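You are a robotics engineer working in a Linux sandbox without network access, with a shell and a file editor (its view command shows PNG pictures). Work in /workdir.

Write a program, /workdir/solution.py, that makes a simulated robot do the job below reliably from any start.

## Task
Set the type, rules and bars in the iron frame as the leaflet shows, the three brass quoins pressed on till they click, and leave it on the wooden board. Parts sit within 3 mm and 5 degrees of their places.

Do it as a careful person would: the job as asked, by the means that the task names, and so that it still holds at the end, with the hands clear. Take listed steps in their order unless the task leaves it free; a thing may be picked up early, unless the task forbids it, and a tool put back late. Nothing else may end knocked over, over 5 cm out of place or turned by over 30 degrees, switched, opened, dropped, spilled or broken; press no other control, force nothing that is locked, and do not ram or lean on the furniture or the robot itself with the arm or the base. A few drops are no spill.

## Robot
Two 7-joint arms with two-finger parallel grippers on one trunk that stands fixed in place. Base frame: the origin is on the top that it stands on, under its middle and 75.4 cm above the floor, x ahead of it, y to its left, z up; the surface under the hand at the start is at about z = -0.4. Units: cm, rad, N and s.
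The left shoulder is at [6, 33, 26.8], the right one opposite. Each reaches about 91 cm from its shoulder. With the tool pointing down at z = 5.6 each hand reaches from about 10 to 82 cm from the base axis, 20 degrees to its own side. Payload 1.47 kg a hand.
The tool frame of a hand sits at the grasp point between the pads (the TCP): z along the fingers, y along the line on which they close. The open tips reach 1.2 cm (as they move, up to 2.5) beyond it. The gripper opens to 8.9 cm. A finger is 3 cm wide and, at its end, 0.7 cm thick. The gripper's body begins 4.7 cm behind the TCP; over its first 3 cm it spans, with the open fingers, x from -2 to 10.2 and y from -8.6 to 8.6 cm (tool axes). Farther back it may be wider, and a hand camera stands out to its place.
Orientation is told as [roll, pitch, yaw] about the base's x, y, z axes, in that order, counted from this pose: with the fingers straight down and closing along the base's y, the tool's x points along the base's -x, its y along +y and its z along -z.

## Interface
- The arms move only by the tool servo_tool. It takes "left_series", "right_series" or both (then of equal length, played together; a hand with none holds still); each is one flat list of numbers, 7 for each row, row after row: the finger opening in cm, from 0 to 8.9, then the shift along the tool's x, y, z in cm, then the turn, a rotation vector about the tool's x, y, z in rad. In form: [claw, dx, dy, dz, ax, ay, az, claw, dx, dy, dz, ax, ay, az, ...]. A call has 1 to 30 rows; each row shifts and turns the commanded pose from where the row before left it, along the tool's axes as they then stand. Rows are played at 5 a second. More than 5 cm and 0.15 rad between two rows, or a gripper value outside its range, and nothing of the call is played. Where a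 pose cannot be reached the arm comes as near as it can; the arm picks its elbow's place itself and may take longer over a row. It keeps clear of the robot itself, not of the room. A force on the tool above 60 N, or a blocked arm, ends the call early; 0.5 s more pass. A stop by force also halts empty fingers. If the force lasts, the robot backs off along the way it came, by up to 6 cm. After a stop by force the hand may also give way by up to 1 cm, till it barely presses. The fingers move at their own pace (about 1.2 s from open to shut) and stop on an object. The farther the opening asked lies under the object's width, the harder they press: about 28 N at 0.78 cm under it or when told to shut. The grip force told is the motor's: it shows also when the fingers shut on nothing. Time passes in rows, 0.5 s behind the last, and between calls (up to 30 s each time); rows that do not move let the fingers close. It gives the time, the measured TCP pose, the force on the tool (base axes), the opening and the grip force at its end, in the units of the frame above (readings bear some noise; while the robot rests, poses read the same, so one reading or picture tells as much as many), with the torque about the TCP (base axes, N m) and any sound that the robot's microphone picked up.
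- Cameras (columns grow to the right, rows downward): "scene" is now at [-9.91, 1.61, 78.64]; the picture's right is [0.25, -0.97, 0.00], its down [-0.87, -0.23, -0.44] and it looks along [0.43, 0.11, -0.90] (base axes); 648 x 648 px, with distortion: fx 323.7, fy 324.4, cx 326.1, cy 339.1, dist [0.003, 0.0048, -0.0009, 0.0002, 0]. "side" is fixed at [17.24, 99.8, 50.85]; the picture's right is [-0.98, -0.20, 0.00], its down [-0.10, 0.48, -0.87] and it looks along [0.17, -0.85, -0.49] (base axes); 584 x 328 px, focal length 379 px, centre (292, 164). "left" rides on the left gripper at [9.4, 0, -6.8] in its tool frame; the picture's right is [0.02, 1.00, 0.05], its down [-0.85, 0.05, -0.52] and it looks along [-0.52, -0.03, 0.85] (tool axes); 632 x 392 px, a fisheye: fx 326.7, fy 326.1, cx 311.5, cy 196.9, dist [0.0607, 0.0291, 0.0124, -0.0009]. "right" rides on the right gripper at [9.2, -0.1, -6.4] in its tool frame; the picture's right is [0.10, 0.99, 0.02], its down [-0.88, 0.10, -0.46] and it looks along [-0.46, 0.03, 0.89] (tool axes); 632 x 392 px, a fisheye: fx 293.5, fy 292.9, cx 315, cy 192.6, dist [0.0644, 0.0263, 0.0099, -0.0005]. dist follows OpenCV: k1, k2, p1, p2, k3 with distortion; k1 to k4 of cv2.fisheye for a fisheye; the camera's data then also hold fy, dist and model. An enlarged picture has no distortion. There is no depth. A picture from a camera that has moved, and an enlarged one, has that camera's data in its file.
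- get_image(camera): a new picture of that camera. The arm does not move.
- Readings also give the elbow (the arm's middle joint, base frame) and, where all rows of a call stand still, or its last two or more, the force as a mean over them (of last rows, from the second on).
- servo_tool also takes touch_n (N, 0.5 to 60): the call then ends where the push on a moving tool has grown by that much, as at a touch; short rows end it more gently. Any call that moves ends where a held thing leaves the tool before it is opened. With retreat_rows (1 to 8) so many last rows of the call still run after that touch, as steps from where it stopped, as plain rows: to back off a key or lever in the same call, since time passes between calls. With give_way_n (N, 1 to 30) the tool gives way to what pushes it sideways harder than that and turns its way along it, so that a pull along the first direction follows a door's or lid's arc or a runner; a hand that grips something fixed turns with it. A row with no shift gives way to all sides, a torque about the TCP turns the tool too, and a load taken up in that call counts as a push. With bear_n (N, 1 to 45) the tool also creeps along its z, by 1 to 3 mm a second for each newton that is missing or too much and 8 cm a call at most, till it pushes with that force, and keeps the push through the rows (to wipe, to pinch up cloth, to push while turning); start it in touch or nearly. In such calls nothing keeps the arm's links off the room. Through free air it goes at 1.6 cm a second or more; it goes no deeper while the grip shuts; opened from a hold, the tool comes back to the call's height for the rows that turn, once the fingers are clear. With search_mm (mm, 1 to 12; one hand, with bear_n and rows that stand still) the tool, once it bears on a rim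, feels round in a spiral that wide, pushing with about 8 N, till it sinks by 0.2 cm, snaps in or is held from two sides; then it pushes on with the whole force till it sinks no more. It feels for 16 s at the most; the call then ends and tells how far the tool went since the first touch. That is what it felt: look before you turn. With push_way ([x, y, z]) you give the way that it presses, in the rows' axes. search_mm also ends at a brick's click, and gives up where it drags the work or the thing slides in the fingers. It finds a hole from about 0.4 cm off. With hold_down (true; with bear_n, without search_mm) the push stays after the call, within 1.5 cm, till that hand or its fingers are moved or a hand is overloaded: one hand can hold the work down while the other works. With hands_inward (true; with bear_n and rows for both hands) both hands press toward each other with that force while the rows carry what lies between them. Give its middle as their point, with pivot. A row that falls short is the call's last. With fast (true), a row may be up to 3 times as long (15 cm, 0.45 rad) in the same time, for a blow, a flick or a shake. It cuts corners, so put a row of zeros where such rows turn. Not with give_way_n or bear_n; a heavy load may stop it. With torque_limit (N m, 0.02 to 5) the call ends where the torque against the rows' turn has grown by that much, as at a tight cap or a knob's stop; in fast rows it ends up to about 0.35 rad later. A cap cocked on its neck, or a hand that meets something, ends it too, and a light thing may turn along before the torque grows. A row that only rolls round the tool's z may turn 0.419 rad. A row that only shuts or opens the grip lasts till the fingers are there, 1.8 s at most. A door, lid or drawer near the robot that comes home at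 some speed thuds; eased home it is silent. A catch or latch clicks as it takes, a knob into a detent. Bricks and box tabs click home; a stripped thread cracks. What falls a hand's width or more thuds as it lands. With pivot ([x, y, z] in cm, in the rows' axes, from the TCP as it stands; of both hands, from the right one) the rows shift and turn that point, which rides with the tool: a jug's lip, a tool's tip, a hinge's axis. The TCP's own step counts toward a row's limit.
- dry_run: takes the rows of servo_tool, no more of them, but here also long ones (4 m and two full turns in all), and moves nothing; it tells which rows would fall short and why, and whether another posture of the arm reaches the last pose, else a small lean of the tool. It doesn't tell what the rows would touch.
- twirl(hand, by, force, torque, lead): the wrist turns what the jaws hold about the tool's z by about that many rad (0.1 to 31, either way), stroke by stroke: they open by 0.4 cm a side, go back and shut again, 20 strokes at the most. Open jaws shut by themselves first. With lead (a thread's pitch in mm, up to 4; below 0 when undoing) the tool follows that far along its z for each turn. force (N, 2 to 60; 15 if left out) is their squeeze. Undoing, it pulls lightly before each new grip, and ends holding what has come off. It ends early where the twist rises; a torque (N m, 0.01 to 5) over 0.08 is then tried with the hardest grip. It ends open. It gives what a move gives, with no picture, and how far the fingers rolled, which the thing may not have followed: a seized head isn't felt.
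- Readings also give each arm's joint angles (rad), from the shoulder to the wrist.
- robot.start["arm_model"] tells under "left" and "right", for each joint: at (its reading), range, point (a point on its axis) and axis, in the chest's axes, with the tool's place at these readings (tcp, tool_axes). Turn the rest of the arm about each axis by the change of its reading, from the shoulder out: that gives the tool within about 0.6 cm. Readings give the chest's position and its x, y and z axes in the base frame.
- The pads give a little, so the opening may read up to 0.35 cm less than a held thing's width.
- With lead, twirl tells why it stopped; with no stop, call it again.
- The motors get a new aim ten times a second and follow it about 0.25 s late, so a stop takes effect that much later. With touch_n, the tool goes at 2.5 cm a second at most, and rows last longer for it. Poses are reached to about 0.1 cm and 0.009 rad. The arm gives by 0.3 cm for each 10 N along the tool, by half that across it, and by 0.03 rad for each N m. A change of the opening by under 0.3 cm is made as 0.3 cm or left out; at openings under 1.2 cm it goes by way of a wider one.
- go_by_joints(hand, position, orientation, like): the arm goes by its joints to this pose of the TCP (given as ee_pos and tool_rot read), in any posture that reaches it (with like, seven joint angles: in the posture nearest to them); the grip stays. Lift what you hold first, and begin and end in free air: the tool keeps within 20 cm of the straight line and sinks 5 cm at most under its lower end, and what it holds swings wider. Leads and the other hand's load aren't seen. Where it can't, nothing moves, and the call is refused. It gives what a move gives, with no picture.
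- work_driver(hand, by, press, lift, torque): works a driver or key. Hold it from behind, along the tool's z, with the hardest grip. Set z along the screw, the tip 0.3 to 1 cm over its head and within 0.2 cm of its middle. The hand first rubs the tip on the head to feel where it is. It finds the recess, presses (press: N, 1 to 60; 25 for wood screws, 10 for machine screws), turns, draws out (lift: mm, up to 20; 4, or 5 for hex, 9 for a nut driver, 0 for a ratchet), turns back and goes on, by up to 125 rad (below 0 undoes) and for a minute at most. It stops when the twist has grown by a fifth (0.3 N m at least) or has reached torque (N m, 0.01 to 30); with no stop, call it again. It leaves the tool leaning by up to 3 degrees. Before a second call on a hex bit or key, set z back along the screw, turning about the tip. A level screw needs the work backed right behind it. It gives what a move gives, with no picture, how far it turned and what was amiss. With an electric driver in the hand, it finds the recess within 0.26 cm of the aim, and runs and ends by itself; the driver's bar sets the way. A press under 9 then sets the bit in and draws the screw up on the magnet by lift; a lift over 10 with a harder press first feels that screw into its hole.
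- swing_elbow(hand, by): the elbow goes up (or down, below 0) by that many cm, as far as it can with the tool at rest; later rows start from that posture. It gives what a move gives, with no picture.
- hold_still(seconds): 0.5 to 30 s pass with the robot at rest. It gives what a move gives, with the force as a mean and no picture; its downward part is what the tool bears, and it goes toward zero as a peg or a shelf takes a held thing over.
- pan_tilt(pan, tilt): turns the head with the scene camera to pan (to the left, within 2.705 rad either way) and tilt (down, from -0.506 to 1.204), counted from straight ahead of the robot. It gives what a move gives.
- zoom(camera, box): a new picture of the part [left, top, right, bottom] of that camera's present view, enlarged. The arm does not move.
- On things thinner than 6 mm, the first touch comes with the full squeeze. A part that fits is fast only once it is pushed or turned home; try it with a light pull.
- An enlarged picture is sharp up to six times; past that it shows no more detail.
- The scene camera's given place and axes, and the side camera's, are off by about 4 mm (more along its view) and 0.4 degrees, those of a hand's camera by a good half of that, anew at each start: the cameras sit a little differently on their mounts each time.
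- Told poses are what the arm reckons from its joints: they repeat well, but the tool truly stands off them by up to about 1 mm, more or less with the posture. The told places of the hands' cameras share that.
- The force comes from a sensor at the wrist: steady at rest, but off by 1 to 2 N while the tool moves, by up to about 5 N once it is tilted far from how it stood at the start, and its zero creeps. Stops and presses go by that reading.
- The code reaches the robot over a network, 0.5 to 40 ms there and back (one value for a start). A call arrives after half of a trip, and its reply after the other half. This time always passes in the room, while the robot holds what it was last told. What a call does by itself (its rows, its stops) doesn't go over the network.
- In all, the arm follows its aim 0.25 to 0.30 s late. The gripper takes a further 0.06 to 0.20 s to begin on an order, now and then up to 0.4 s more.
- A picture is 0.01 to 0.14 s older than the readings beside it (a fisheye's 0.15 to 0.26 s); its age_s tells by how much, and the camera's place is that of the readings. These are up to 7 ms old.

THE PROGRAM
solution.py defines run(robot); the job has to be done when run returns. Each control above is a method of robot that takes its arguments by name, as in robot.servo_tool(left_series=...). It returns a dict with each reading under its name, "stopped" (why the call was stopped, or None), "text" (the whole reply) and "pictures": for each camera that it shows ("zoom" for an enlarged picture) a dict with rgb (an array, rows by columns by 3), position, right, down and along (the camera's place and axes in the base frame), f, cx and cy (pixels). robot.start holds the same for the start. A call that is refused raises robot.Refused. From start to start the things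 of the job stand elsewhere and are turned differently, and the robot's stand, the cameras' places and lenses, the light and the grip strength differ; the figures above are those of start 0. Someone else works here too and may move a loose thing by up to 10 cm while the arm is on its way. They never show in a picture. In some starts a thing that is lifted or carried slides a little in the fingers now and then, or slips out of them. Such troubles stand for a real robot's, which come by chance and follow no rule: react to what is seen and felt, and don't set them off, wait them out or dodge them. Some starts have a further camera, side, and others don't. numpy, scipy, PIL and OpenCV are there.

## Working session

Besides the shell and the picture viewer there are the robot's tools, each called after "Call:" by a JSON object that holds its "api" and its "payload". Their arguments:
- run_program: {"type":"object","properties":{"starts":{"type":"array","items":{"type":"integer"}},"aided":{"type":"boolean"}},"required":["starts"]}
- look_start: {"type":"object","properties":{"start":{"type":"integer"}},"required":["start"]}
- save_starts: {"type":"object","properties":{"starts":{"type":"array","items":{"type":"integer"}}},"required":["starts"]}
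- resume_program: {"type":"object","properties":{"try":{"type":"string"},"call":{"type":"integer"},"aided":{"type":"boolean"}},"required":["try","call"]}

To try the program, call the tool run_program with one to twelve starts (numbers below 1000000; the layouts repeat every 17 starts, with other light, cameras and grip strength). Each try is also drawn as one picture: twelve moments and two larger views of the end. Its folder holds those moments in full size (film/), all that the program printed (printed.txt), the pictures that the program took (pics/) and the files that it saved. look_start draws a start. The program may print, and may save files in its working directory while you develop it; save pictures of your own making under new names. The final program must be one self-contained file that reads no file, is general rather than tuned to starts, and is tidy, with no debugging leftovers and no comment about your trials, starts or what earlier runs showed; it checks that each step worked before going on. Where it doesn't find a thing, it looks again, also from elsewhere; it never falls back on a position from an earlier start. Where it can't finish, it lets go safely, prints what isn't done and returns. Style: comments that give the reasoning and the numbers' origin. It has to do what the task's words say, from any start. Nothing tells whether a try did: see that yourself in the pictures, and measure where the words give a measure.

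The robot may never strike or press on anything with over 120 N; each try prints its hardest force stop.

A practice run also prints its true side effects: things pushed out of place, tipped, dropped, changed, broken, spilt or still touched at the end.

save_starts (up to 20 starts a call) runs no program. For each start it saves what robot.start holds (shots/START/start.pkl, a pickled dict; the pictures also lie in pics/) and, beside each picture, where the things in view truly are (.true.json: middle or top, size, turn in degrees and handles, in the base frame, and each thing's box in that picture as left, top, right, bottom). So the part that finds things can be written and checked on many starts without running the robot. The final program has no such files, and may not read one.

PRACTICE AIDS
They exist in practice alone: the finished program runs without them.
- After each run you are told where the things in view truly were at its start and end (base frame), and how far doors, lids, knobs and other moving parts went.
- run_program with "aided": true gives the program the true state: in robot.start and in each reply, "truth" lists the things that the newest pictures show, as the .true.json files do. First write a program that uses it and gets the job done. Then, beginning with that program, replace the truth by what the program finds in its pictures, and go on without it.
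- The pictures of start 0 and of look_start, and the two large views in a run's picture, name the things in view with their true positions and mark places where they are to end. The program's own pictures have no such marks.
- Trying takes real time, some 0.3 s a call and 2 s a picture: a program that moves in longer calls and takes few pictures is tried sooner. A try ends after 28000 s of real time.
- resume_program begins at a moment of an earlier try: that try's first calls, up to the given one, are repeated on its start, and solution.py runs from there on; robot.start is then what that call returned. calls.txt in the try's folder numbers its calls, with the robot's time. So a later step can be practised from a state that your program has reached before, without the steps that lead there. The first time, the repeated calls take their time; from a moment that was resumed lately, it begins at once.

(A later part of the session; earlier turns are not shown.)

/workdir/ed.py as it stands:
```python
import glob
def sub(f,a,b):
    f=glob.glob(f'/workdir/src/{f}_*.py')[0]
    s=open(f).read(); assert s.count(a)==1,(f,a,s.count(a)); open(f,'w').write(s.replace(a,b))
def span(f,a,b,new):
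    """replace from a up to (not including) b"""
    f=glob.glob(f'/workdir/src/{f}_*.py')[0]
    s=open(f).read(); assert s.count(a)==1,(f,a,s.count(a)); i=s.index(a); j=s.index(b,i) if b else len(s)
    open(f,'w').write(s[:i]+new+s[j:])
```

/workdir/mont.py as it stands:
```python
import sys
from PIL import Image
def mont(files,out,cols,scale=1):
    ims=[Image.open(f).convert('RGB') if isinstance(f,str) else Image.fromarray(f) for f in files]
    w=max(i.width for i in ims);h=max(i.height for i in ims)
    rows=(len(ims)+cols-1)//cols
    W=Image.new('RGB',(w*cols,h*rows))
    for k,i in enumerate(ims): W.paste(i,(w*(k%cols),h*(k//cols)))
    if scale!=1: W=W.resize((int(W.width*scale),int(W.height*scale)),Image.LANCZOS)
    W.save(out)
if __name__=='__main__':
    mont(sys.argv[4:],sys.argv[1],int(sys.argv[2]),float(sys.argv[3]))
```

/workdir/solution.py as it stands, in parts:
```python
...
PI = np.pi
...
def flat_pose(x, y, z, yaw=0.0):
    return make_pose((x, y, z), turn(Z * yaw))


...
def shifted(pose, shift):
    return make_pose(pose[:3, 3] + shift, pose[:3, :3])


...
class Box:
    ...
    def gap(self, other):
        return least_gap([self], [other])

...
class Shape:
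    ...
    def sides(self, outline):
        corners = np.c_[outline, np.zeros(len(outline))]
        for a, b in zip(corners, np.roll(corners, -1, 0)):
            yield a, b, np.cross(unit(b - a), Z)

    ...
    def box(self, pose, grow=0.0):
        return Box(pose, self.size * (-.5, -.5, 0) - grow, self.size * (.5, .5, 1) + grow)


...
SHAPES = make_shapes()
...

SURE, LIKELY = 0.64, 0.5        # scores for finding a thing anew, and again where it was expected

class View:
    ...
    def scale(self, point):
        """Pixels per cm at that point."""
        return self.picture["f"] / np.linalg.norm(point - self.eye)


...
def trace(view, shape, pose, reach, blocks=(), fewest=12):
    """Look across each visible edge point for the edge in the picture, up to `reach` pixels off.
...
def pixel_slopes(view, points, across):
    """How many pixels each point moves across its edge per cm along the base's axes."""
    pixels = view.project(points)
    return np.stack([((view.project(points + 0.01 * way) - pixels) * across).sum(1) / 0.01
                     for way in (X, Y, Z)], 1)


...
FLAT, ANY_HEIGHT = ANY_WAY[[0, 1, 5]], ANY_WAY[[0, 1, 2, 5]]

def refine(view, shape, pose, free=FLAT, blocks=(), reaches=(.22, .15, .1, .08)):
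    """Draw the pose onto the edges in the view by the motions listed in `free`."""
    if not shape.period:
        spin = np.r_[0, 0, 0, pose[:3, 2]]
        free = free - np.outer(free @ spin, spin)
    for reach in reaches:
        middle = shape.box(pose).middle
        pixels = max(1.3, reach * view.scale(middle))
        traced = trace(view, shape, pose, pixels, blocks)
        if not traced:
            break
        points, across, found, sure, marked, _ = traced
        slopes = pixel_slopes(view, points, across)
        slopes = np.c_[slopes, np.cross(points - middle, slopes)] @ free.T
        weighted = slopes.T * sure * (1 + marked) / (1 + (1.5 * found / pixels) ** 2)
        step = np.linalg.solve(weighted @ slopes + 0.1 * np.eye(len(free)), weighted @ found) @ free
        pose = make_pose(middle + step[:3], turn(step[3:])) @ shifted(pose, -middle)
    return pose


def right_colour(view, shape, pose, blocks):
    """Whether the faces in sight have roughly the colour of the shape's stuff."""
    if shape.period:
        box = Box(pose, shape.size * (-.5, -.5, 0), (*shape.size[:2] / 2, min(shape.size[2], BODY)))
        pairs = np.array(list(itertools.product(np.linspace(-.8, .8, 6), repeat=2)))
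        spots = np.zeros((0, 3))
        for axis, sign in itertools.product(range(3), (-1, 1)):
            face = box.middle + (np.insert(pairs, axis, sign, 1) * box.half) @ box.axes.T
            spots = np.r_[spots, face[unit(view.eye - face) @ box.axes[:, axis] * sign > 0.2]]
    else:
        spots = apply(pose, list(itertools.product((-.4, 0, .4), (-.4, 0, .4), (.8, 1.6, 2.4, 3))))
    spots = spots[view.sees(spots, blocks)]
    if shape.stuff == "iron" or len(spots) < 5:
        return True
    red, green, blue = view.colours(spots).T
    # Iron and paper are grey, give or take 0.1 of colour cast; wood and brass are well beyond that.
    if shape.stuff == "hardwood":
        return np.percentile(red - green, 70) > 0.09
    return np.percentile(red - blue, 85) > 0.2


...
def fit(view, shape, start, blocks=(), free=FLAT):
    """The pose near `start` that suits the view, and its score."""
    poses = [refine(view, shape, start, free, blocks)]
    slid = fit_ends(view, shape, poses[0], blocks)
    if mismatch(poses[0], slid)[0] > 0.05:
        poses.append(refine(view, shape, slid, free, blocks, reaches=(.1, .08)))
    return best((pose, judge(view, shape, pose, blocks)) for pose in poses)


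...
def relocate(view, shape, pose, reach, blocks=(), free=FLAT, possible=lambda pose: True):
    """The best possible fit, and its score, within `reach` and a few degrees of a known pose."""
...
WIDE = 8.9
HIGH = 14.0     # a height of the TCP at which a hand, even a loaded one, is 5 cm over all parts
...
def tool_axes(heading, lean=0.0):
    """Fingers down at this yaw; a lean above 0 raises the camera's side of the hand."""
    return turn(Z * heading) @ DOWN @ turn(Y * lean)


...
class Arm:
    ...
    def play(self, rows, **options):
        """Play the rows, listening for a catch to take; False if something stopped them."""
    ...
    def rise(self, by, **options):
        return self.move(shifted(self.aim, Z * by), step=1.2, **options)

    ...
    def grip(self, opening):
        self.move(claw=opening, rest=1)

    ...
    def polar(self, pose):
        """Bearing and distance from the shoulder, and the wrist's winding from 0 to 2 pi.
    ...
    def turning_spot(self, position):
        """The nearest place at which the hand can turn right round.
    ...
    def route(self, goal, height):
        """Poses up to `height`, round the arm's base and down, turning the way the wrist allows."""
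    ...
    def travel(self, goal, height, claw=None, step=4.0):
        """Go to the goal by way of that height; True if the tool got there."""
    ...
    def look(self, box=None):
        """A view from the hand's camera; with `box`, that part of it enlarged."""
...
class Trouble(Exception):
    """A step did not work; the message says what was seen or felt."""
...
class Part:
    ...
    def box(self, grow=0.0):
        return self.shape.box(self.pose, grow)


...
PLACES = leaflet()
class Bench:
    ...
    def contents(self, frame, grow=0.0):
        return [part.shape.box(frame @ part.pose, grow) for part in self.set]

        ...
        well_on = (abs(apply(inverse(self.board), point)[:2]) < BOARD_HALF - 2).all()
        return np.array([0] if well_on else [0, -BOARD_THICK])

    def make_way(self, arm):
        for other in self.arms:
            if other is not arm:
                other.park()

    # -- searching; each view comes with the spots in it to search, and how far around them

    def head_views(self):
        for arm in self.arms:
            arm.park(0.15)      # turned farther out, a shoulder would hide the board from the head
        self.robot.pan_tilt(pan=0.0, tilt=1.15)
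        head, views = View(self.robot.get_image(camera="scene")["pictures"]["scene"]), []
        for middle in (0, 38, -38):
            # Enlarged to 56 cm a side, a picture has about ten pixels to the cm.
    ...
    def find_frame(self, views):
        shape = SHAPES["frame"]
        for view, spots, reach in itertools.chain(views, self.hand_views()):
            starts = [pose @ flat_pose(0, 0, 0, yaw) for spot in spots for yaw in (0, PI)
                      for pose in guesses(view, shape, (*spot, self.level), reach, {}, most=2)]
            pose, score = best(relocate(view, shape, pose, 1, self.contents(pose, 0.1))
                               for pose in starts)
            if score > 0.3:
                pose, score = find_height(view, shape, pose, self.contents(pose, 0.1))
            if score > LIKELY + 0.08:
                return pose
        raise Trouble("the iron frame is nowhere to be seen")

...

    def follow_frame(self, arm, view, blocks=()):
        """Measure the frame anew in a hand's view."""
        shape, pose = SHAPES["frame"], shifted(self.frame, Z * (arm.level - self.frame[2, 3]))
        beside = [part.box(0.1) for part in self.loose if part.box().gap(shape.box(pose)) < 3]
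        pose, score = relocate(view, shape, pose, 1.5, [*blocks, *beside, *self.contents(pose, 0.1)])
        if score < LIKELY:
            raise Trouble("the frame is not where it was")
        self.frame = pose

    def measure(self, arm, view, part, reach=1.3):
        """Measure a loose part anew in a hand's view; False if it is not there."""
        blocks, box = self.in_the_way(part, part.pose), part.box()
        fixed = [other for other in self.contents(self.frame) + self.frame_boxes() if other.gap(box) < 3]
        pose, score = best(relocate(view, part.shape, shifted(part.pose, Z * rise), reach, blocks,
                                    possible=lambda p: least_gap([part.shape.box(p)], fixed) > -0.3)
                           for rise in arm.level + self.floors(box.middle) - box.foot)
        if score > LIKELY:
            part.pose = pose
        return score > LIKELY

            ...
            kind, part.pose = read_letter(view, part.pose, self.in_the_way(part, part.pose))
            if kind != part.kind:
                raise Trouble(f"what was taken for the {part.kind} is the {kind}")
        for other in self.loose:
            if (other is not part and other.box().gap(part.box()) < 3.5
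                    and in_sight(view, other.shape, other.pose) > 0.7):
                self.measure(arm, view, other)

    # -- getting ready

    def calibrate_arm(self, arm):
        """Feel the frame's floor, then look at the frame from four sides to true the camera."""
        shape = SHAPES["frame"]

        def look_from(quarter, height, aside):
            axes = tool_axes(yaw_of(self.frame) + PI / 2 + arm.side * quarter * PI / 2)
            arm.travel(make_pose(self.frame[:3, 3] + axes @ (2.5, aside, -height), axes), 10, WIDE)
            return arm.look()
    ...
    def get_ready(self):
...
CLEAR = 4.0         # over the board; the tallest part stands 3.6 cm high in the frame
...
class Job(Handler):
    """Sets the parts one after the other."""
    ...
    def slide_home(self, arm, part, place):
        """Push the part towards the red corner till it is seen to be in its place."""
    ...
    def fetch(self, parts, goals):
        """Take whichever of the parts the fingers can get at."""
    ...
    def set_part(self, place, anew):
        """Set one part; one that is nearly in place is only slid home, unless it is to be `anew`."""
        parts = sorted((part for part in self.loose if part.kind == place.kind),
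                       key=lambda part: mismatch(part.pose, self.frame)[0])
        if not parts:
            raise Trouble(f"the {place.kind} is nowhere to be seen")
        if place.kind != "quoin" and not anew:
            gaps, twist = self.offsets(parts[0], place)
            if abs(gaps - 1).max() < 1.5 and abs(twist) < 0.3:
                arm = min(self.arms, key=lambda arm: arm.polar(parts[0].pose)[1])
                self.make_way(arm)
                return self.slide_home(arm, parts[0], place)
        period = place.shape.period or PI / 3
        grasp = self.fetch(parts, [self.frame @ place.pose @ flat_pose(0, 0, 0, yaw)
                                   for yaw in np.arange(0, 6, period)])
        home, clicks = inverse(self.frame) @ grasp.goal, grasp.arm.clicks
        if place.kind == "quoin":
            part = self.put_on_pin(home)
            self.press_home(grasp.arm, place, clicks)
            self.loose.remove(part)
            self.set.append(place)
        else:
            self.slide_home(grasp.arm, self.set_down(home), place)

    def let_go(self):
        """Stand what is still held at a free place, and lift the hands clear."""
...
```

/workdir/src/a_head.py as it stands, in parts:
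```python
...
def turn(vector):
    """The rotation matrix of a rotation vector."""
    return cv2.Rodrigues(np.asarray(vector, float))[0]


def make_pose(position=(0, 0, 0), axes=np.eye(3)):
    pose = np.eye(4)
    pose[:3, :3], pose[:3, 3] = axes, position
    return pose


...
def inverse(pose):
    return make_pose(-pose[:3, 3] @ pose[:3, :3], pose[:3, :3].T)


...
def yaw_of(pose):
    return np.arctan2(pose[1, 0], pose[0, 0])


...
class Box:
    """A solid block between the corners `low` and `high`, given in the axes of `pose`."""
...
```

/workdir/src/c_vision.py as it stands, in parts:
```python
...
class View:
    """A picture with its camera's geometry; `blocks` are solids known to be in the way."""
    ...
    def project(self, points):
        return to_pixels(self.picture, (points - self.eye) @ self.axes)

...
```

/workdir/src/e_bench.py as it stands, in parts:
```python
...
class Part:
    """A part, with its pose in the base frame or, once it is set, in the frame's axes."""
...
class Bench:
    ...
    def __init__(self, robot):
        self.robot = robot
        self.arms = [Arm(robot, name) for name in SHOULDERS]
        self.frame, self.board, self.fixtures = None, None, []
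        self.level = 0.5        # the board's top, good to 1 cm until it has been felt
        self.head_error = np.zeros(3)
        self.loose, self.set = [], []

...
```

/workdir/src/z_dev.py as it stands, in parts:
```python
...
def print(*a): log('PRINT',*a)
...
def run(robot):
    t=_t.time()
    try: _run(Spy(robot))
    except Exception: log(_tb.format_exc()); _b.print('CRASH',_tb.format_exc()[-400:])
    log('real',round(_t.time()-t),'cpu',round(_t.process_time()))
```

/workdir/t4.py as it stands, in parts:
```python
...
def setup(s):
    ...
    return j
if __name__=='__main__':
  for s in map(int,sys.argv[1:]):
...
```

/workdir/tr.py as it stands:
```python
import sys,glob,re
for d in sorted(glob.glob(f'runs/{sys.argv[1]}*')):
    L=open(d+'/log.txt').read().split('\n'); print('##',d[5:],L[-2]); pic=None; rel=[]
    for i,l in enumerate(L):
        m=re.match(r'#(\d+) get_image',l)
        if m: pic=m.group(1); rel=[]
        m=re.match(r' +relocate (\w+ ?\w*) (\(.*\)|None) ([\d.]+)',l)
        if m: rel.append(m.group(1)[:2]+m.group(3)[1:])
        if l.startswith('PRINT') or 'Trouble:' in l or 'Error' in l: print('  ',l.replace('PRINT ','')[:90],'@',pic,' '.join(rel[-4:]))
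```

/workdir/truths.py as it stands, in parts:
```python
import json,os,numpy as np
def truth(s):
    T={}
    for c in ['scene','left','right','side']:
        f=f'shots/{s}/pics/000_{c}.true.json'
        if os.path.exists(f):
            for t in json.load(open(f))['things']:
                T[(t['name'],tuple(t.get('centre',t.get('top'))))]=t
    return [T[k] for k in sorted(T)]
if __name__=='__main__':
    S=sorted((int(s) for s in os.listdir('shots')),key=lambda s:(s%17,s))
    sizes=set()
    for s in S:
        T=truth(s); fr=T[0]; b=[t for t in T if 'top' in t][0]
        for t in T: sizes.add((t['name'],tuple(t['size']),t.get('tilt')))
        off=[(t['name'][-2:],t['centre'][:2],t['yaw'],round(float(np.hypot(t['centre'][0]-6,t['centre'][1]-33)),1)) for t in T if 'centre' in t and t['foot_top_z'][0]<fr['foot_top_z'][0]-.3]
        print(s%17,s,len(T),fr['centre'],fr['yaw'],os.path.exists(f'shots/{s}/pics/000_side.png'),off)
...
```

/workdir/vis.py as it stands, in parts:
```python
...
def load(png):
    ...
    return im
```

View /workdir/v/a.png

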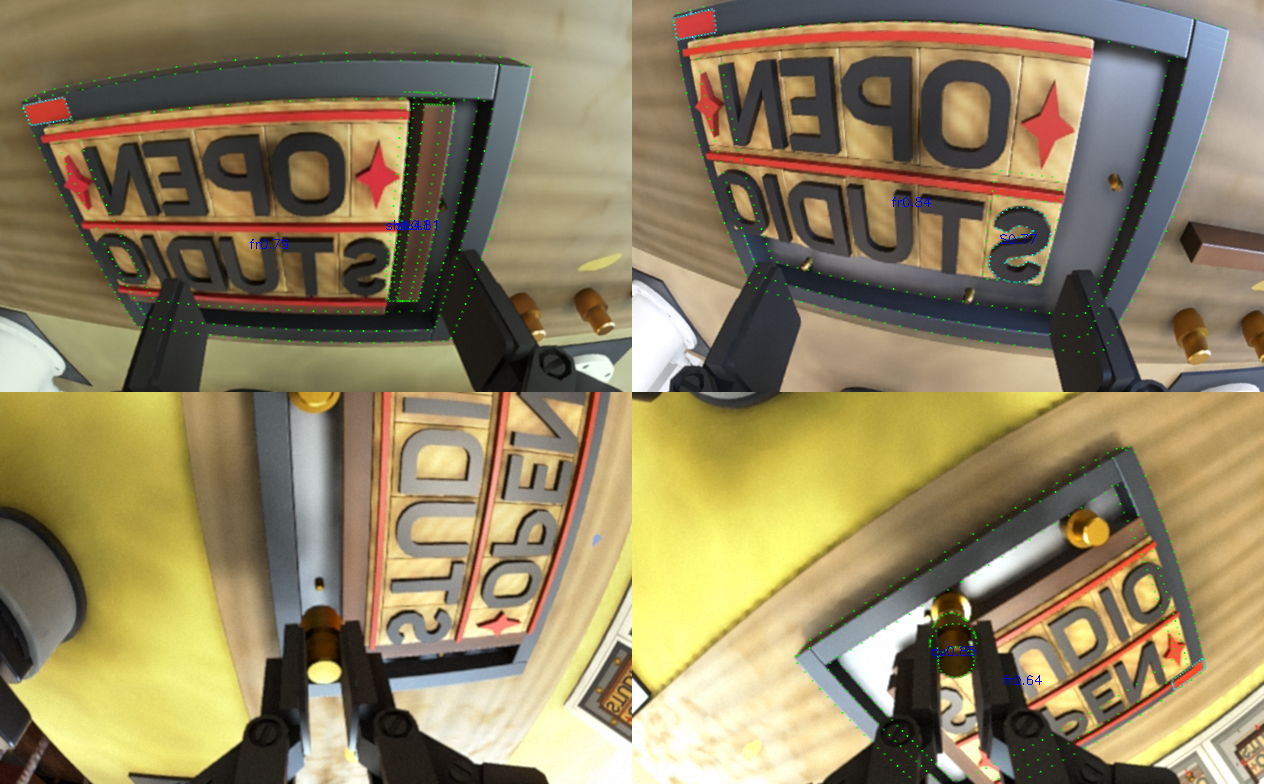

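```bash
cd /workdir && cat > st.py <<'EOF'
from t4 import *
def states(run):
    o=[]
    with open(f'runs/{run.replace("_","_start")}/state.pkl','rb') as f:
        try:
            while 1: o.append(pickle.load(f))
        except EOFError: pass
    return o
def restore(st):
    j=setup(0)
    for k in('frame','board','level','head_error'): setattr(j,k,st[k])
    j.loose=[Part(*p) for p in st['loose']]; j.set=[Part(*p) for p in st['set']]
    j.fixtures[0]=Box(j.board @ make_pose((0, 16.5, 0), turn(-X * 0.25)), (-27, 0, -2), (27, 9, 32))
    for a,d in zip(j.arms,st['arms']): a.__dict__.update(d)
    return j
if __name__=='__main__':
    n,st=states(sys.argv[1])[int(sys.argv[2])]; j=restore(st); print(n,len(j.set),j.level,j.board[:3,3],j.frame[:3,3])
    for p in j.loose: q=inverse(j.frame)@p.pose; print(p.kind,q[:3,3].round(2),np.degrees(yaw_of(q)).round())
EOF
python3 st.py 017_134 -3; python3 st.py 017_128 -3; grep -A8 "#483 " runs/017_start134/log.txt | cut -c1-250 | tail -5; grep -B5 "finger did not get" runs/017_start125/log.txt | cut -c1-230; grep -B3 -m1 "no hand can" runs/017_start128/log.txt | cut -c1-200
```

```text
483 14 0.6009141531696547 [32.09846457 -6.02380333  0.60091415] [30.08529747 -6.34334313  0.57091415]
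rule [-1.51  6.91  0.03] 180.0
quoin [16.54 -7.18  0.03] 93.0
long bar [21.3  -1.19  0.03] 178.0
short bar [3.427e+01 5.760e+00 3.000e-02] 107.0
quoin [22.21 -7.21  0.03] 93.0
quoin [27.89 -7.23  0.03] 93.0
790 19 0.3609141531696545 [29.12820893  1.99799636  0.36091415] [27.15416975  2.18840119  0.36091415]
quoin [ 0.29 -5.79 -0.  ] 91.0
===== rule
PRINT no hand can get at the rule
#484 761.8 L [29.13, -8.59, 7.84] [-11, 0, 177] F [-0.1, 0.2, 0.0] w 8.83 0.1 J [0.6, 0.6, 1.3]   
#485 763.0 L [29.1, -8.61, 10.6] [-11, 0, 177] F [0.0, 0.1, 0.2] w 8.83 0.1 J [0.5, 0.6, 1.3]   
#486 763.7 L [29.08, -8.62, 10.56] [-12, 0, 177] F [-0.2, -0.1, -0.1] w 8.83 0.0 J [0.5, 0.6, 1.3]   
    relocate frame (25.63 10.68 0.64 y-104.6 t0) 0.66 d0.17 0.1s
    relocate rule (22.47 11.76 1.14 y-104.3 t0) 0.68 d0.13 0.1s
    GAPS rule [ 1.45 -0.01] 0.2
#511 811.1 R [21.38, 7.55, 6.74] [15, 0, -15] F [-0.6, -0.4, -0.4] w 8.88 0.1 J [0.8, 0.4, -1.7]   
#512 813.0 R [21.42, 7.57, 4.49] [15, 0, -15] F [-0.8, -0.1, 0.7] w 8.88 0.3 J [0.9, 0.3, -1.7] {'touch_n': 3.5} ["stopped in row 5 (right hand): the force on the tool changed by as much as was asked; the commanded pose now lies o
PRINT the finger did not get behind the rule
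#789 1139.6 R [21.0, -0.82, 7.61] [0, 0, -31] F [0.4, 0.9, -1.0] w 0.0 22.8 J [0.6, 0.6, -1.5]   
#790 1140.5 R [21.02, -0.86, 9.54] [0, 0, -31] F [0.1, 0.7, -1.2] w 0.0 22.8 J [0.6, 0.6, -1.6]   
===== quoin
PRINT no hand can get at the quoin
```

```bash
cd /workdir && grep -h -B1 "left the tool" runs/017_start12[58]/log.txt | cut -c1-170; grep -h -A14 "left the tool" runs/017_start12[58]/log.txt | grep get_image;  grep -h -B4 "SLID N\|SLID E \[-0.2\|SLID rule \[ 0.84\|SLID T" runs/017_start1*/log.txt | grep -E "get_image|INHAND" | tr '\n' ' '
```

```text
#717 1133.8 R [17.13, -10.9, 13.96] [0, 0, -180] F [-0.5, -0.6, -0.6] w 1.37 14.1 J [1.1, 0.0, 1.1] {'hand': 'right', 'position': [17.192186731292907, -10.844904635586499
#718 1135.7 R [25.31, 2.01, 9.13] [0, 0, -165] F [-0.6, -0.5, 0.1] w 0.6 0.0 J [1.1, -0.0, 0.8]  ['stopped in row 9 (right hand): the held thing left the tool; the comman
--
#325 545.6 L [35.73, 36.95, 3.38] [0, 0, 68] F [0.2, -0.1, 0.8] w 3.21 20.1 J [-0.2, 0.1, -2.1]   
#326 549.1 L [28.29, 12.63, 7.39] [0, 0, 8] F [0.4, 0.1, 0.4] w 2.4 0.0 J [0.4, 0.4, -2.4]  ['stopped in row 16 (left hand): the held thing left the tool; the commanded p
#725 get_image {'camera': 'right'} 
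#333 get_image {'camera': 'left'} 
#337 get_image {'camera': 'scene'} 
#150 get_image {'camera': 'left'}      INHAND 0.52 0.7 #418 get_image {'camera': 'left'}      INHAND 0.7 0.81 #137 get_image {'camera': 'left'}      INHAND 0.17 0.66 #352 get_image {'camera': 'right'}      INHAND 0.45 0.55 
```

```bash
cd /workdir && python3 fv.py 017 125:-725,128:-333,125:137,120:150,132:352,122:418 1 2
```

```text
(no output)
```

View /workdir/v/a.png

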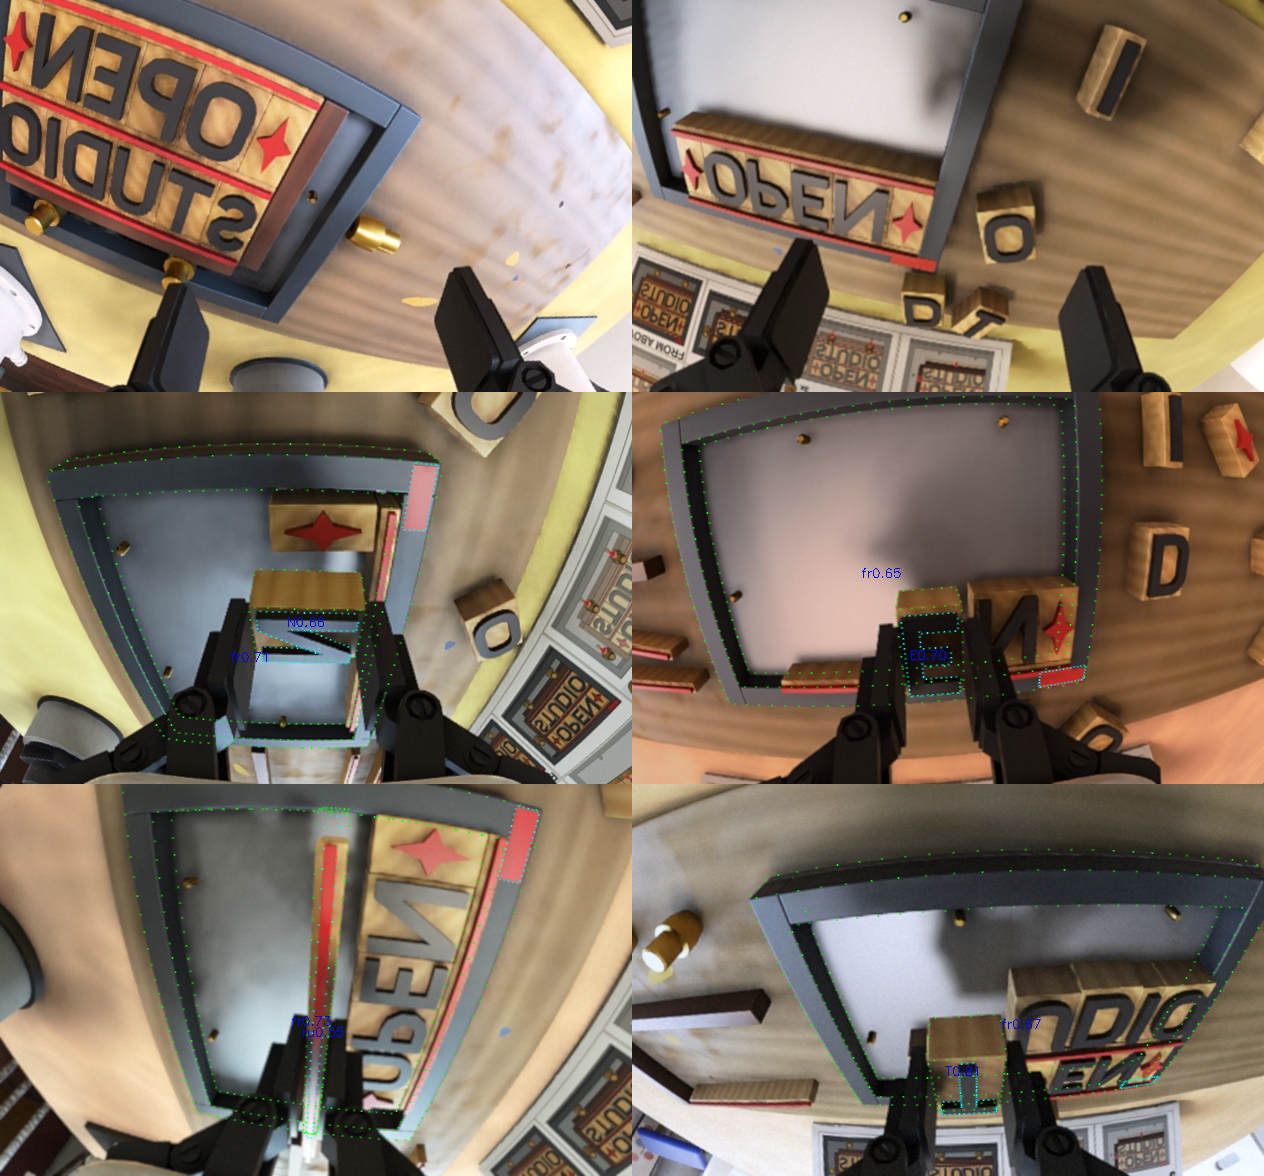

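```bash
cd /workdir && python3 - <<'EOF'
from ed import *
sub('c','SURE, LIKELY = 0.64, 0.5 ','SURE, LIKELY = 0.64, 0.42')
span('c','def refine(view','def right_colour','''def refine(views, shape, pose, free=FLAT, blocks=(), reaches=(.22, .15, .1, .08)):
    """Draw the pose onto the edges in the views by the motions listed in `free`."""
    if not shape.period:
        spin = np.r_[0, 0, 0, pose[:3, 2]]
        free = free - np.outer(free @ spin, spin)
    for reach in reaches:
        middle = shape.box(pose).middle
        normal, wanted = 0.1 * np.eye(len(free)), np.zeros(len(free))
        for view in views:
            pixels = max(1.3, reach * view.scale(middle))
            traced = trace(view, shape, pose, pixels, blocks)
            if traced:
                points, across, found, sure, marked, _ = traced
                slopes = pixel_slopes(view, points, across)
                slopes = np.c_[slopes, np.cross(points - middle, slopes)] @ free.T
                weighted = slopes.T * sure * (1 + marked) / (1 + (1.5 * found / pixels) ** 2)
                normal += weighted @ slopes
                wanted += weighted @ found
        step = np.linalg.solve(normal, wanted) @ free
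        pose = make_pose(middle + step[:3], turn(step[3:])) @ shifted(pose, -middle)
    return pose


''')
sub('c','[refine(view, shape, start, free, blocks)]','[refine([view], shape, start, free, blocks)]')
sub('c','refine(view, shape, slid','refine([view], shape, slid')
sub('e','if score > LIKELY + 0.08:','if score > 0.55:')
sub('e','''        if score < LIKELY:
            raise Trouble("the views of''','''        if score < 0.5:
            raise Trouble("the views of''')
span('e','    def follow_frame','    def measure','''    def follow_frame(self, arm, view):
        """Measure the frame anew in a hand's view.

        Where only one of its ends shows, it also fits a wall's thickness off,
        so a jump has to fit far better than staying.
        """
        shape, pose = SHAPES["frame"], shifted(self.frame, Z * (arm.level - self.frame[2, 3]))
        blocks = [part.box(0.1) for part in self.loose if part.box().gap(shape.box(pose)) < 3]
        blocks += self.contents(pose, 0.1)
        near, far = (relocate(view, shape, pose, reach, blocks) for reach in (0.4, 2))
        pose, score = far if far[1] > near[1] + 0.2 else near
        if score < 0.3:
            raise Trouble("the frame is not where it was")
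        self.frame = pose

''')
sub('e','''    # -- getting ready
''','''    def look_around(self, spot):
        """Views of a spot from three sides."""
        arm, views = self.nearest_arm(spot), []
        stand = make_pose(arm.turning_spot(np.r_[spot[:2], HIGH]))
        for winding in sorted((PI - 2, PI, PI + 2), reverse=bool(arm.polar(arm.aim)[2] > PI)):
            arm.travel(make_pose(stand[:3, 3], tool_axes(arm.polar(stand)[0] + winding)), HIGH, WIDE)
            views.append(arm.look())
        return arm, views

    # -- getting ready
''')
sub('e','''    # -- searching;''','''    def nearest_arm(self, point):
        arm = min(self.arms, key=lambda arm: np.linalg.norm(point[:2] - arm.shoulder))
        self.make_way(arm)
        return arm

    # -- searching;''')
sub('g','''                arm = min(self.arms, key=lambda arm: arm.polar(parts[0].pose)[1])
                self.make_way(arm)
                return self.slide_home(arm, parts[0], place)
''','''                return self.slide_home(self.nearest_arm(parts[0].pose[:3, 3]), parts[0], place)
''')
EOF
cat > /tmp/exp.py <<'EOF'

def run(robot):
    import pickle
    job=Job(robot); job.get_ready(); rng=np.random.default_rng(int(job.level*1e4)%1000)
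    order=[0,19,17,16,7,15]+list(rng.permutation([1,2,3,4,5,9,10,11,12,13]))[:8]
    for k in order:
        place=PLACES[k]
        try:
            parts=[p for p in job.loose if p.kind==place.kind]
            g=job.fetch(parts,[job.frame@place.pose@flat_pose(0,0,0,y) for y in np.arange(0,6,place.shape.period or PI/3)])
            arm,part=g.arm,job.held[1]
            over=g.goal@inverse(part.pose); over[2,3]=arm.aim[2,3]-part.shape.box(arm.aim@part.pose).foot+job.level+CLEAR
            rows=arm.rows(arm.route(over,over[2,3]),arm.claw,2.5,.145); n=int(rng.integers(3,len(rows)))
            rows=rows[:n+2]
            for r in rows[n:]: r[0]=g.width+1
            arm.play(rows+[[g.width+1]+[0]*6]*3); arm.aim=arm.pose; arm.claw=g.width+1; arm.grip(g.width+1.5); job.held=None
            spot=(arm.aim@part.pose)[:3,3]; arm.rise(5)
            arm,views=job.look_around(spot)
            st=dict(frame=job.frame,board=job.board,level=arm.level,head_error=job.head_error,loose=[(p.kind,p.pose) for p in job.loose],set=[],arms=[])
            with open('drops.pkl','ab') as f: pickle.dump((part.kind,spot,st,[(v.picture,v.eye,v.axes,[(b.axes,b.middle,b.half) for b in v.blocks]) for v in views],robot.hold_still(seconds=.5).get('truth')),f)
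        except Trouble as e:
            print(e); job.let_go()
EOF
cat src/[a-y]_*.py /tmp/exp.py src/z_dev.py > solution.py; python3 -m py_compile solution.py; grep -c "'like'" runs/017*/log.txt | tr '\n' ' '; grep -ho "J \[[^]]*\]" runs/017*/log.txt | python3 -c "
import sys,numpy as np
J=np.array([eval(l[2:]) for l in sys.stdin]); print(np.percentile(J,[0,1,50,99,100],axis=0))"
```

```text
runs/017_start119/log.txt:15 runs/017_start120/log.txt:17 runs/017_start122/log.txt:21 runs/017_start125/log.txt:26 runs/017_start128/log.txt:13 runs/017_start131/log.txt:6 runs/017_start132/log.txt:15 runs/017_start134/log.txt:15 [[-1.4 -2.1 -3.1]
 [-0.7 -1.3 -2.7]
 [ 0.6  0.2 -0.8]
 [ 1.9  1.2  2.6]
 [ 2.7  2.   3.1]]
```

Call:
{"api": "run_program", "payload": {"starts": [3,5,7,10], "aided": true}}

```text
start 3: the program ran to its end; ended at 604 s after 376 calls; force stops 0; side effects: none; picture: runs/018_start3/film.png
truly, at the start (base frame, cm): iron frame middle [27.5, 2.7, 1.8], turned -86.0 degrees; wooden board top [29.5, 2.9, 0.0], turned -86.0 degrees; wooden rule middle [38.8, -19.7, 2.0], turned 104.0 degrees; star ornament middle [28.2, 26.6, 2.0], turned -49.0 degrees; wood letter n middle [35.7, 38.0, 2.0], turned -96.0 degrees; wood letter e middle [35.5, 25.5, 2.0], turned 47.0 degrees; wood letter p middle [41.4, 14.7, 2.0], turned 95.0 degrees; wood letter o middle [17.8, 35.6, 2.0], turned 21.0 degrees; star ornament middle [20.0, 26.2, 2.0], turned -96.0 degrees; wooden rule middle [35.4, -20.1, 2.0], turned 99.0 degrees; wood letter o middle [35.9, 19.3, 2.0], turned 6.0 degrees; wood letter i middle [20.1, 18.3, 2.0], turned -86.0 degrees; wood letter d middle [28.0, 18.8, 2.0], turned -86.0 degrees; wood letter u middle [32.4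, 31.4, 2.0], turned -169.0 degrees; wood letter t middle [19.3, 30.7, 2.0], turned 101.0 degrees; wood letter s middle [42.2, 6.3, 2.0], turned 76.0 degrees
truly, at the end (base frame, cm): iron frame middle [27.5, 2.7, 1.8], turned -86.0 degrees; wooden board top [29.5, 2.9, 0.0], turned -86.0 degrees; wooden rule middle [38.9, -19.7, 2.0], turned 104.0 degrees; star ornament middle [28.2, 26.6, 2.0], turned -49.0 degrees; wood letter n middle [35.7, 38.0, 2.0], turned -96.0 degrees; wood letter e middle [30.2, 9.1, 2.6], turned 87.0 degrees; wood letter p middle [32.5, 4.3, 3.2], turned -93.0 degrees; wood letter o middle [17.8, 35.6, 2.0], turned 21.0 degrees; star ornament middle [22.4, 24.2, 2.0], turned -95.0 degrees; wooden rule middle [35.8, -4.9, 4.0], turned 95.0 degrees; wood letter o middle [35.9, 19.3, 2.0], turned 6.0 degrees; wood letter i middle [24.0, 15.8, 1.5], turned -176.0 degrees; wood letter d middle [25.9, 10.0, 2.9], turned -178.0 degrees; wood letter u middle [27.5, 3.7, 3.6], turned -110.0 degrees; wood letter t middle [28.6, 17.6, 2.0], turned 8.0 degrees; wood letter s middle [38.2, 4.2, 3.0], turned 8.0 degrees

start 5: the program ran to its end; ended at 501 s after 318 calls; force stops 0; side effects: none; picture: runs/018_start5/film.png
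truly, at the start (base frame, cm): iron frame middle [27.6, -7.7, 1.4], turned -89.0 degrees; wooden board top [29.5, -7.7, -0.5], turned -89.0 degrees; wooden rule middle [39.8, -28.6, 1.5], turned 104.0 degrees; star ornament middle [28.3, 14.4, 1.5], turned 31.0 degrees; wood letter n middle [37.3, 20.6, 1.5], turned -90.0 degrees; wood letter e middle [39.5, -0.6, 1.5], turned -173.0 degrees; wood letter p middle [19.8, 27.9, 1.5], turned -100.0 degrees; wood letter o middle [40.6, 7.9, 1.5], turned -88.0 degrees; star ornament middle [21.3, 16.3, 1.5], turned -118.0 degrees; wooden rule middle [34.4, -30.7, 1.5], turned 94.0 degrees; wood letter o middle [34.9, 29.0, 1.5], turned -107.0 degrees; wood letter i middle [21.2, 8.4, 1.5], turned -89.0 degrees; wood letter d middle [35.8, 8.7, 1.5], turned 104.0 degrees; wood letter u middle [28.4, 28.7, 1.5], turned -173.0 degrees; wood letter t middle [22.0, 21.7, 1.5], turned 36.0 degrees; wood letter s middle [29.7, 20.1, 1.5], turned 163.0 degrees
truly, at the end (base frame, cm): iron frame middle [27.6, -7.7, 1.4], turned -89.0 degrees; wooden board top [29.5, -7.7, -0.5], turned -89.0 degrees; wooden rule middle [39.8, -28.6, 1.5], turned 104.0 degrees; star ornament middle [28.0, 13.9, 1.5], turned 33.0 degrees; wood letter n middle [37.3, 20.6, 1.5], turned -90.0 degrees; wood letter e middle [33.1, -3.2, 2.9], turned -89.0 degrees; wood letter p middle [31.7, 20.8, 1.5], turned 58.0 degrees; wood letter o middle [40.6, 7.9, 1.5], turned -88.0 degrees; star ornament middle [21.3, 16.3, 1.5], turned -118.0 degrees; wooden rule middle [33.5, -28.0, 0.8], turned 93.0 degrees; wood letter o middle [34.9, 29.0, 1.5], turned -107.0 degrees; wood letter i middle [23.6, 7.5, 1.1], turned 179.0 degrees; wood letter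 d middle [31.6, 0.6, 2.9], turned -179.0 degrees; wood letter u middle [30.6, 9.1, 2.5], turned 102.0 degrees; wood letter t middle [25.3, 18.2, 1.5], turned 29.0 degrees; wood letter s middle [32.3, 6.0, 1.5], turned 116.0 degrees

start 7: the program ran to its end; ended at 485 s after 315 calls; force stops 0; side effects: none; picture: runs/018_start7/film.png
truly, at the start (base frame, cm): iron frame middle [28.5, 4.7, 1.2], turned -91.0 degrees; wooden board top [30.5, 4.7, -0.7], turned -91.0 degrees; wooden rule middle [39.5, -17.9, 1.4], turned 89.0 degrees; star ornament middle [29.1, 26.0, 1.4], turned 97.0 degrees; wood letter n middle [37.6, 32.4, 1.4], turned -178.0 degrees; wood letter e middle [43.5, 4.5, 1.4], turned 173.0 degrees; wood letter p middle [43.7, 16.1, 1.4], turned 80.0 degrees; wood letter o middle [39.0, 19.7, 1.4], turned 95.0 degrees; star ornament middle [20.6, 27.4, 1.4], turned 76.0 degrees; wooden rule middle [35.7, -16.7, 1.4], turned 89.0 degrees; wood letter o middle [21.2, 38.8, 1.4], turned 33.0 degrees; wood letter i middle [22.4, 20.4, 1.4], turned -91.0 degrees; wood letter d middle [30.3, 20.2, 1.4], turned -91.0 degrees; wood letter u middle [39.4, 39.4, 1.4], turned -178.0 degrees; wood letter t middle [39.9, 25.8, 1.4], turned -98.0 degrees; wood letter s middle [21.0, 32.3, 1.4], turned -117.0 degrees
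truly, at the end (base frame, cm): iron frame middle [28.5, 4.7, 1.2], turned -91.0 degrees; wooden board top [30.5, 4.7, -0.7], turned -91.0 degrees; wooden rule middle [37.9, -9.6, 0.6], turned 87.0 degrees; star ornament middle [29.1, 26.0, 1.4], turned 97.0 degrees; wood letter n middle [33.2, 28.9, 1.4], turned -11.0 degrees; wood letter e middle [36.8, 5.3, 3.4], turned -161.0 degrees; wood letter p middle [33.1, 9.2, 1.9], turned 68.0 degrees; wood letter o middle [39.0, 19.7, 1.4], turned 95.0 degrees; star ornament middle [34.0, 24.1, 1.2], turned -179.0 degrees; wooden rule middle [35.7, -16.7, 1.4], turned 89.0 degrees; wood letter o middle [21.2, 38.8, 1.4], turned 33.0 degrees; wood letter i middle [27.4, 11.4, 4.2], turned -94.0 degrees; wood letter d middle [28.6, 12.2, 1.9], turned -92.0 degrees; wood letter u middle [29.6, 6.3, 1.9], turned -86.0 degrees; wood letter t middle [41.4, 24.8, 1.4], turned -99.0 degrees; wood letter s middle [21.0, 32.3, 1.4], turned -117.0 degrees

start 10: the program ran to its end; ended at 535 s after 359 calls; force stops 0; side effects: none; picture: runs/018_start10/film.png
truly, at the start (base frame, cm): iron frame middle [30.5, 4.6, 0.9], turned -80.0 degrees; wooden board top [32.4, 4.9, -0.9], turned -80.0 degrees; wooden rule middle [44.8, -16.2, 1.1], turned 104.0 degrees; star ornament middle [28.6, 27.7, 1.1], turned 37.0 degrees; wood letter n middle [16.6, 35.9, 1.1], turned -65.0 degrees; wood letter e middle [27.1, 33.2, 1.1], turned -85.0 degrees; wood letter p middle [43.5, 10.6, 1.1], turned -100.0 degrees; wood letter o middle [37.6, 21.1, 1.1], turned -52.0 degrees; star ornament middle [21.6, 26.9, 1.1], turned -128.0 degrees; wooden rule middle [40.5, -15.1, 1.1], turned 88.0 degrees; wood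 letter o middle [42.0, 21.8, 1.1], turned 173.0 degrees; wood letter i middle [21.9, 19.5, 1.1], turned -80.0 degrees; wood letter d middle [29.2, 20.8, 1.1], turned -80.0 degrees; wood letter u middle [25.6, 40.5, 1.1], turned 132.0 degrees; wood letter t middle [36.1, 33.9, 1.1], turned 160.0 degrees; wood letter s middle [19.8, 31.9, 1.1], turned 100.0 degrees
truly, at the end (base frame, cm): iron frame middle [30.5, 4.6, 0.9], turned -80.0 degrees; wooden board top [32.4, 4.9, -0.9], turned -80.0 degrees; wooden rule middle [43.4, -3.2, 0.3], turned 100.0 degrees; star ornament middle [28.4, 27.5, 1.1], turned 46.0 degrees; wood letter n middle [20.0, 36.6, 1.1], turned -86.0 degrees; wood letter e middle [27.1, 33.2, 1.1], turned -84.0 degrees; wood letter p middle [35.0, 3.6, 1.6], turned -154.0 degrees; wood letter o middle [36.3, 5.3, 3.6], turned -71.0 degrees; star ornament middle [21.6, 26.9, 1.1], turned -128.0 degrees; wooden rule middle [38.5, -8.3, 2.5], turned 112.0 degrees; wood letter o middle [42.0, 21.8, 1.1], turned 173.0 degrees; wood letter i middle [21.9, 19.5, 1.1], turned -80.0 degrees; wood letter d middle [29.2, 9.5, 1.6], turned 80.0 degrees; wood letter u middle [31.2, 33.8, 1.1], turned 171.0 degrees; wood letter t middle [36.1, 33.9, 1.1], turned 160.0 degrees; wood letter s middle [29.1, 30.3, 2.1], turned 81.0 degrees
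```

```bash
cd /workdir && python3 tr.py 018; cat > drops.py <<'EOF'
from st import *
from mont import mont
from vis import draw
def drops():
    o=[]
    for fn in sorted(glob.glob('runs/018*/drops.pkl')):
        with open(fn,'rb') as f:
            try:
                while 1:
                    kind,spot,st,vs,tr=pickle.load(f); views=[]
                    for p,e,a,bl in vs:
                        v=View(p,[Box(make_pose(m,x),-h,h) for x,m,h in bl]); v.eye,v.axes=e,a; views.append(v)
                    T=[t for t in (tr['things'] if isinstance(tr,dict) else tr or []) if 'centre' in t and nm(t)==kind]
                    T=min(T,key=lambda t:np.linalg.norm(t['centre'][:2]-spot[:2]),default=None)
                    o.append((kind,spot,st,views,T))
            except EOFError: pass
    return o
def crop(im,v,p,r=75):
    x,y=v.project(np.array(p,float)).astype(int); im=cv2.copyMakeBorder(im,300,300,300,300,0); return np.ascontiguousarray(im[y+300-r:y+300+r,x+300-r:x+300+r])
if __name__=='__main__':
    D=drops(); ims=[]
    for i,(kind,spot,st,views,T) in enumerate(D):
        im=crop(views[1].picture['rgb'],views[1],T['centre'] if T and kind!='rule' else (*spot[:2],st['level']+1),80)
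        cv2.putText(im,f'{i} {kind} {T.get("tilt","") if T else ""}',(2,12),0,.45,(0,0,255)); ims.append(im)
    mont(ims,'v/a.png',8)
EOF
python3 drops.py
```

```text
## 018_start10 real 772 cpu 73
   the fingers met something on the way down to the T @ 275 T.91
   the fingers met something on the way down to the star @ 292 st.87
## 018_start3 real 814 cpu 72
   the hand did not get over the rule @ 152 ru.57
## 018_start5 real 785 cpu 74
   the fingers met something on the way down to the rule @ 133 ru.71
   the fingers met something on the way down to the star @ 311 st.90 st.91
## 018_start7 real 671 cpu 71
   the short bar is not where it was @ 115 sh.03
   the fingers met something on the way down to the rule @ 127 ru.56
   the T is not where it was @ 254 T.10
```

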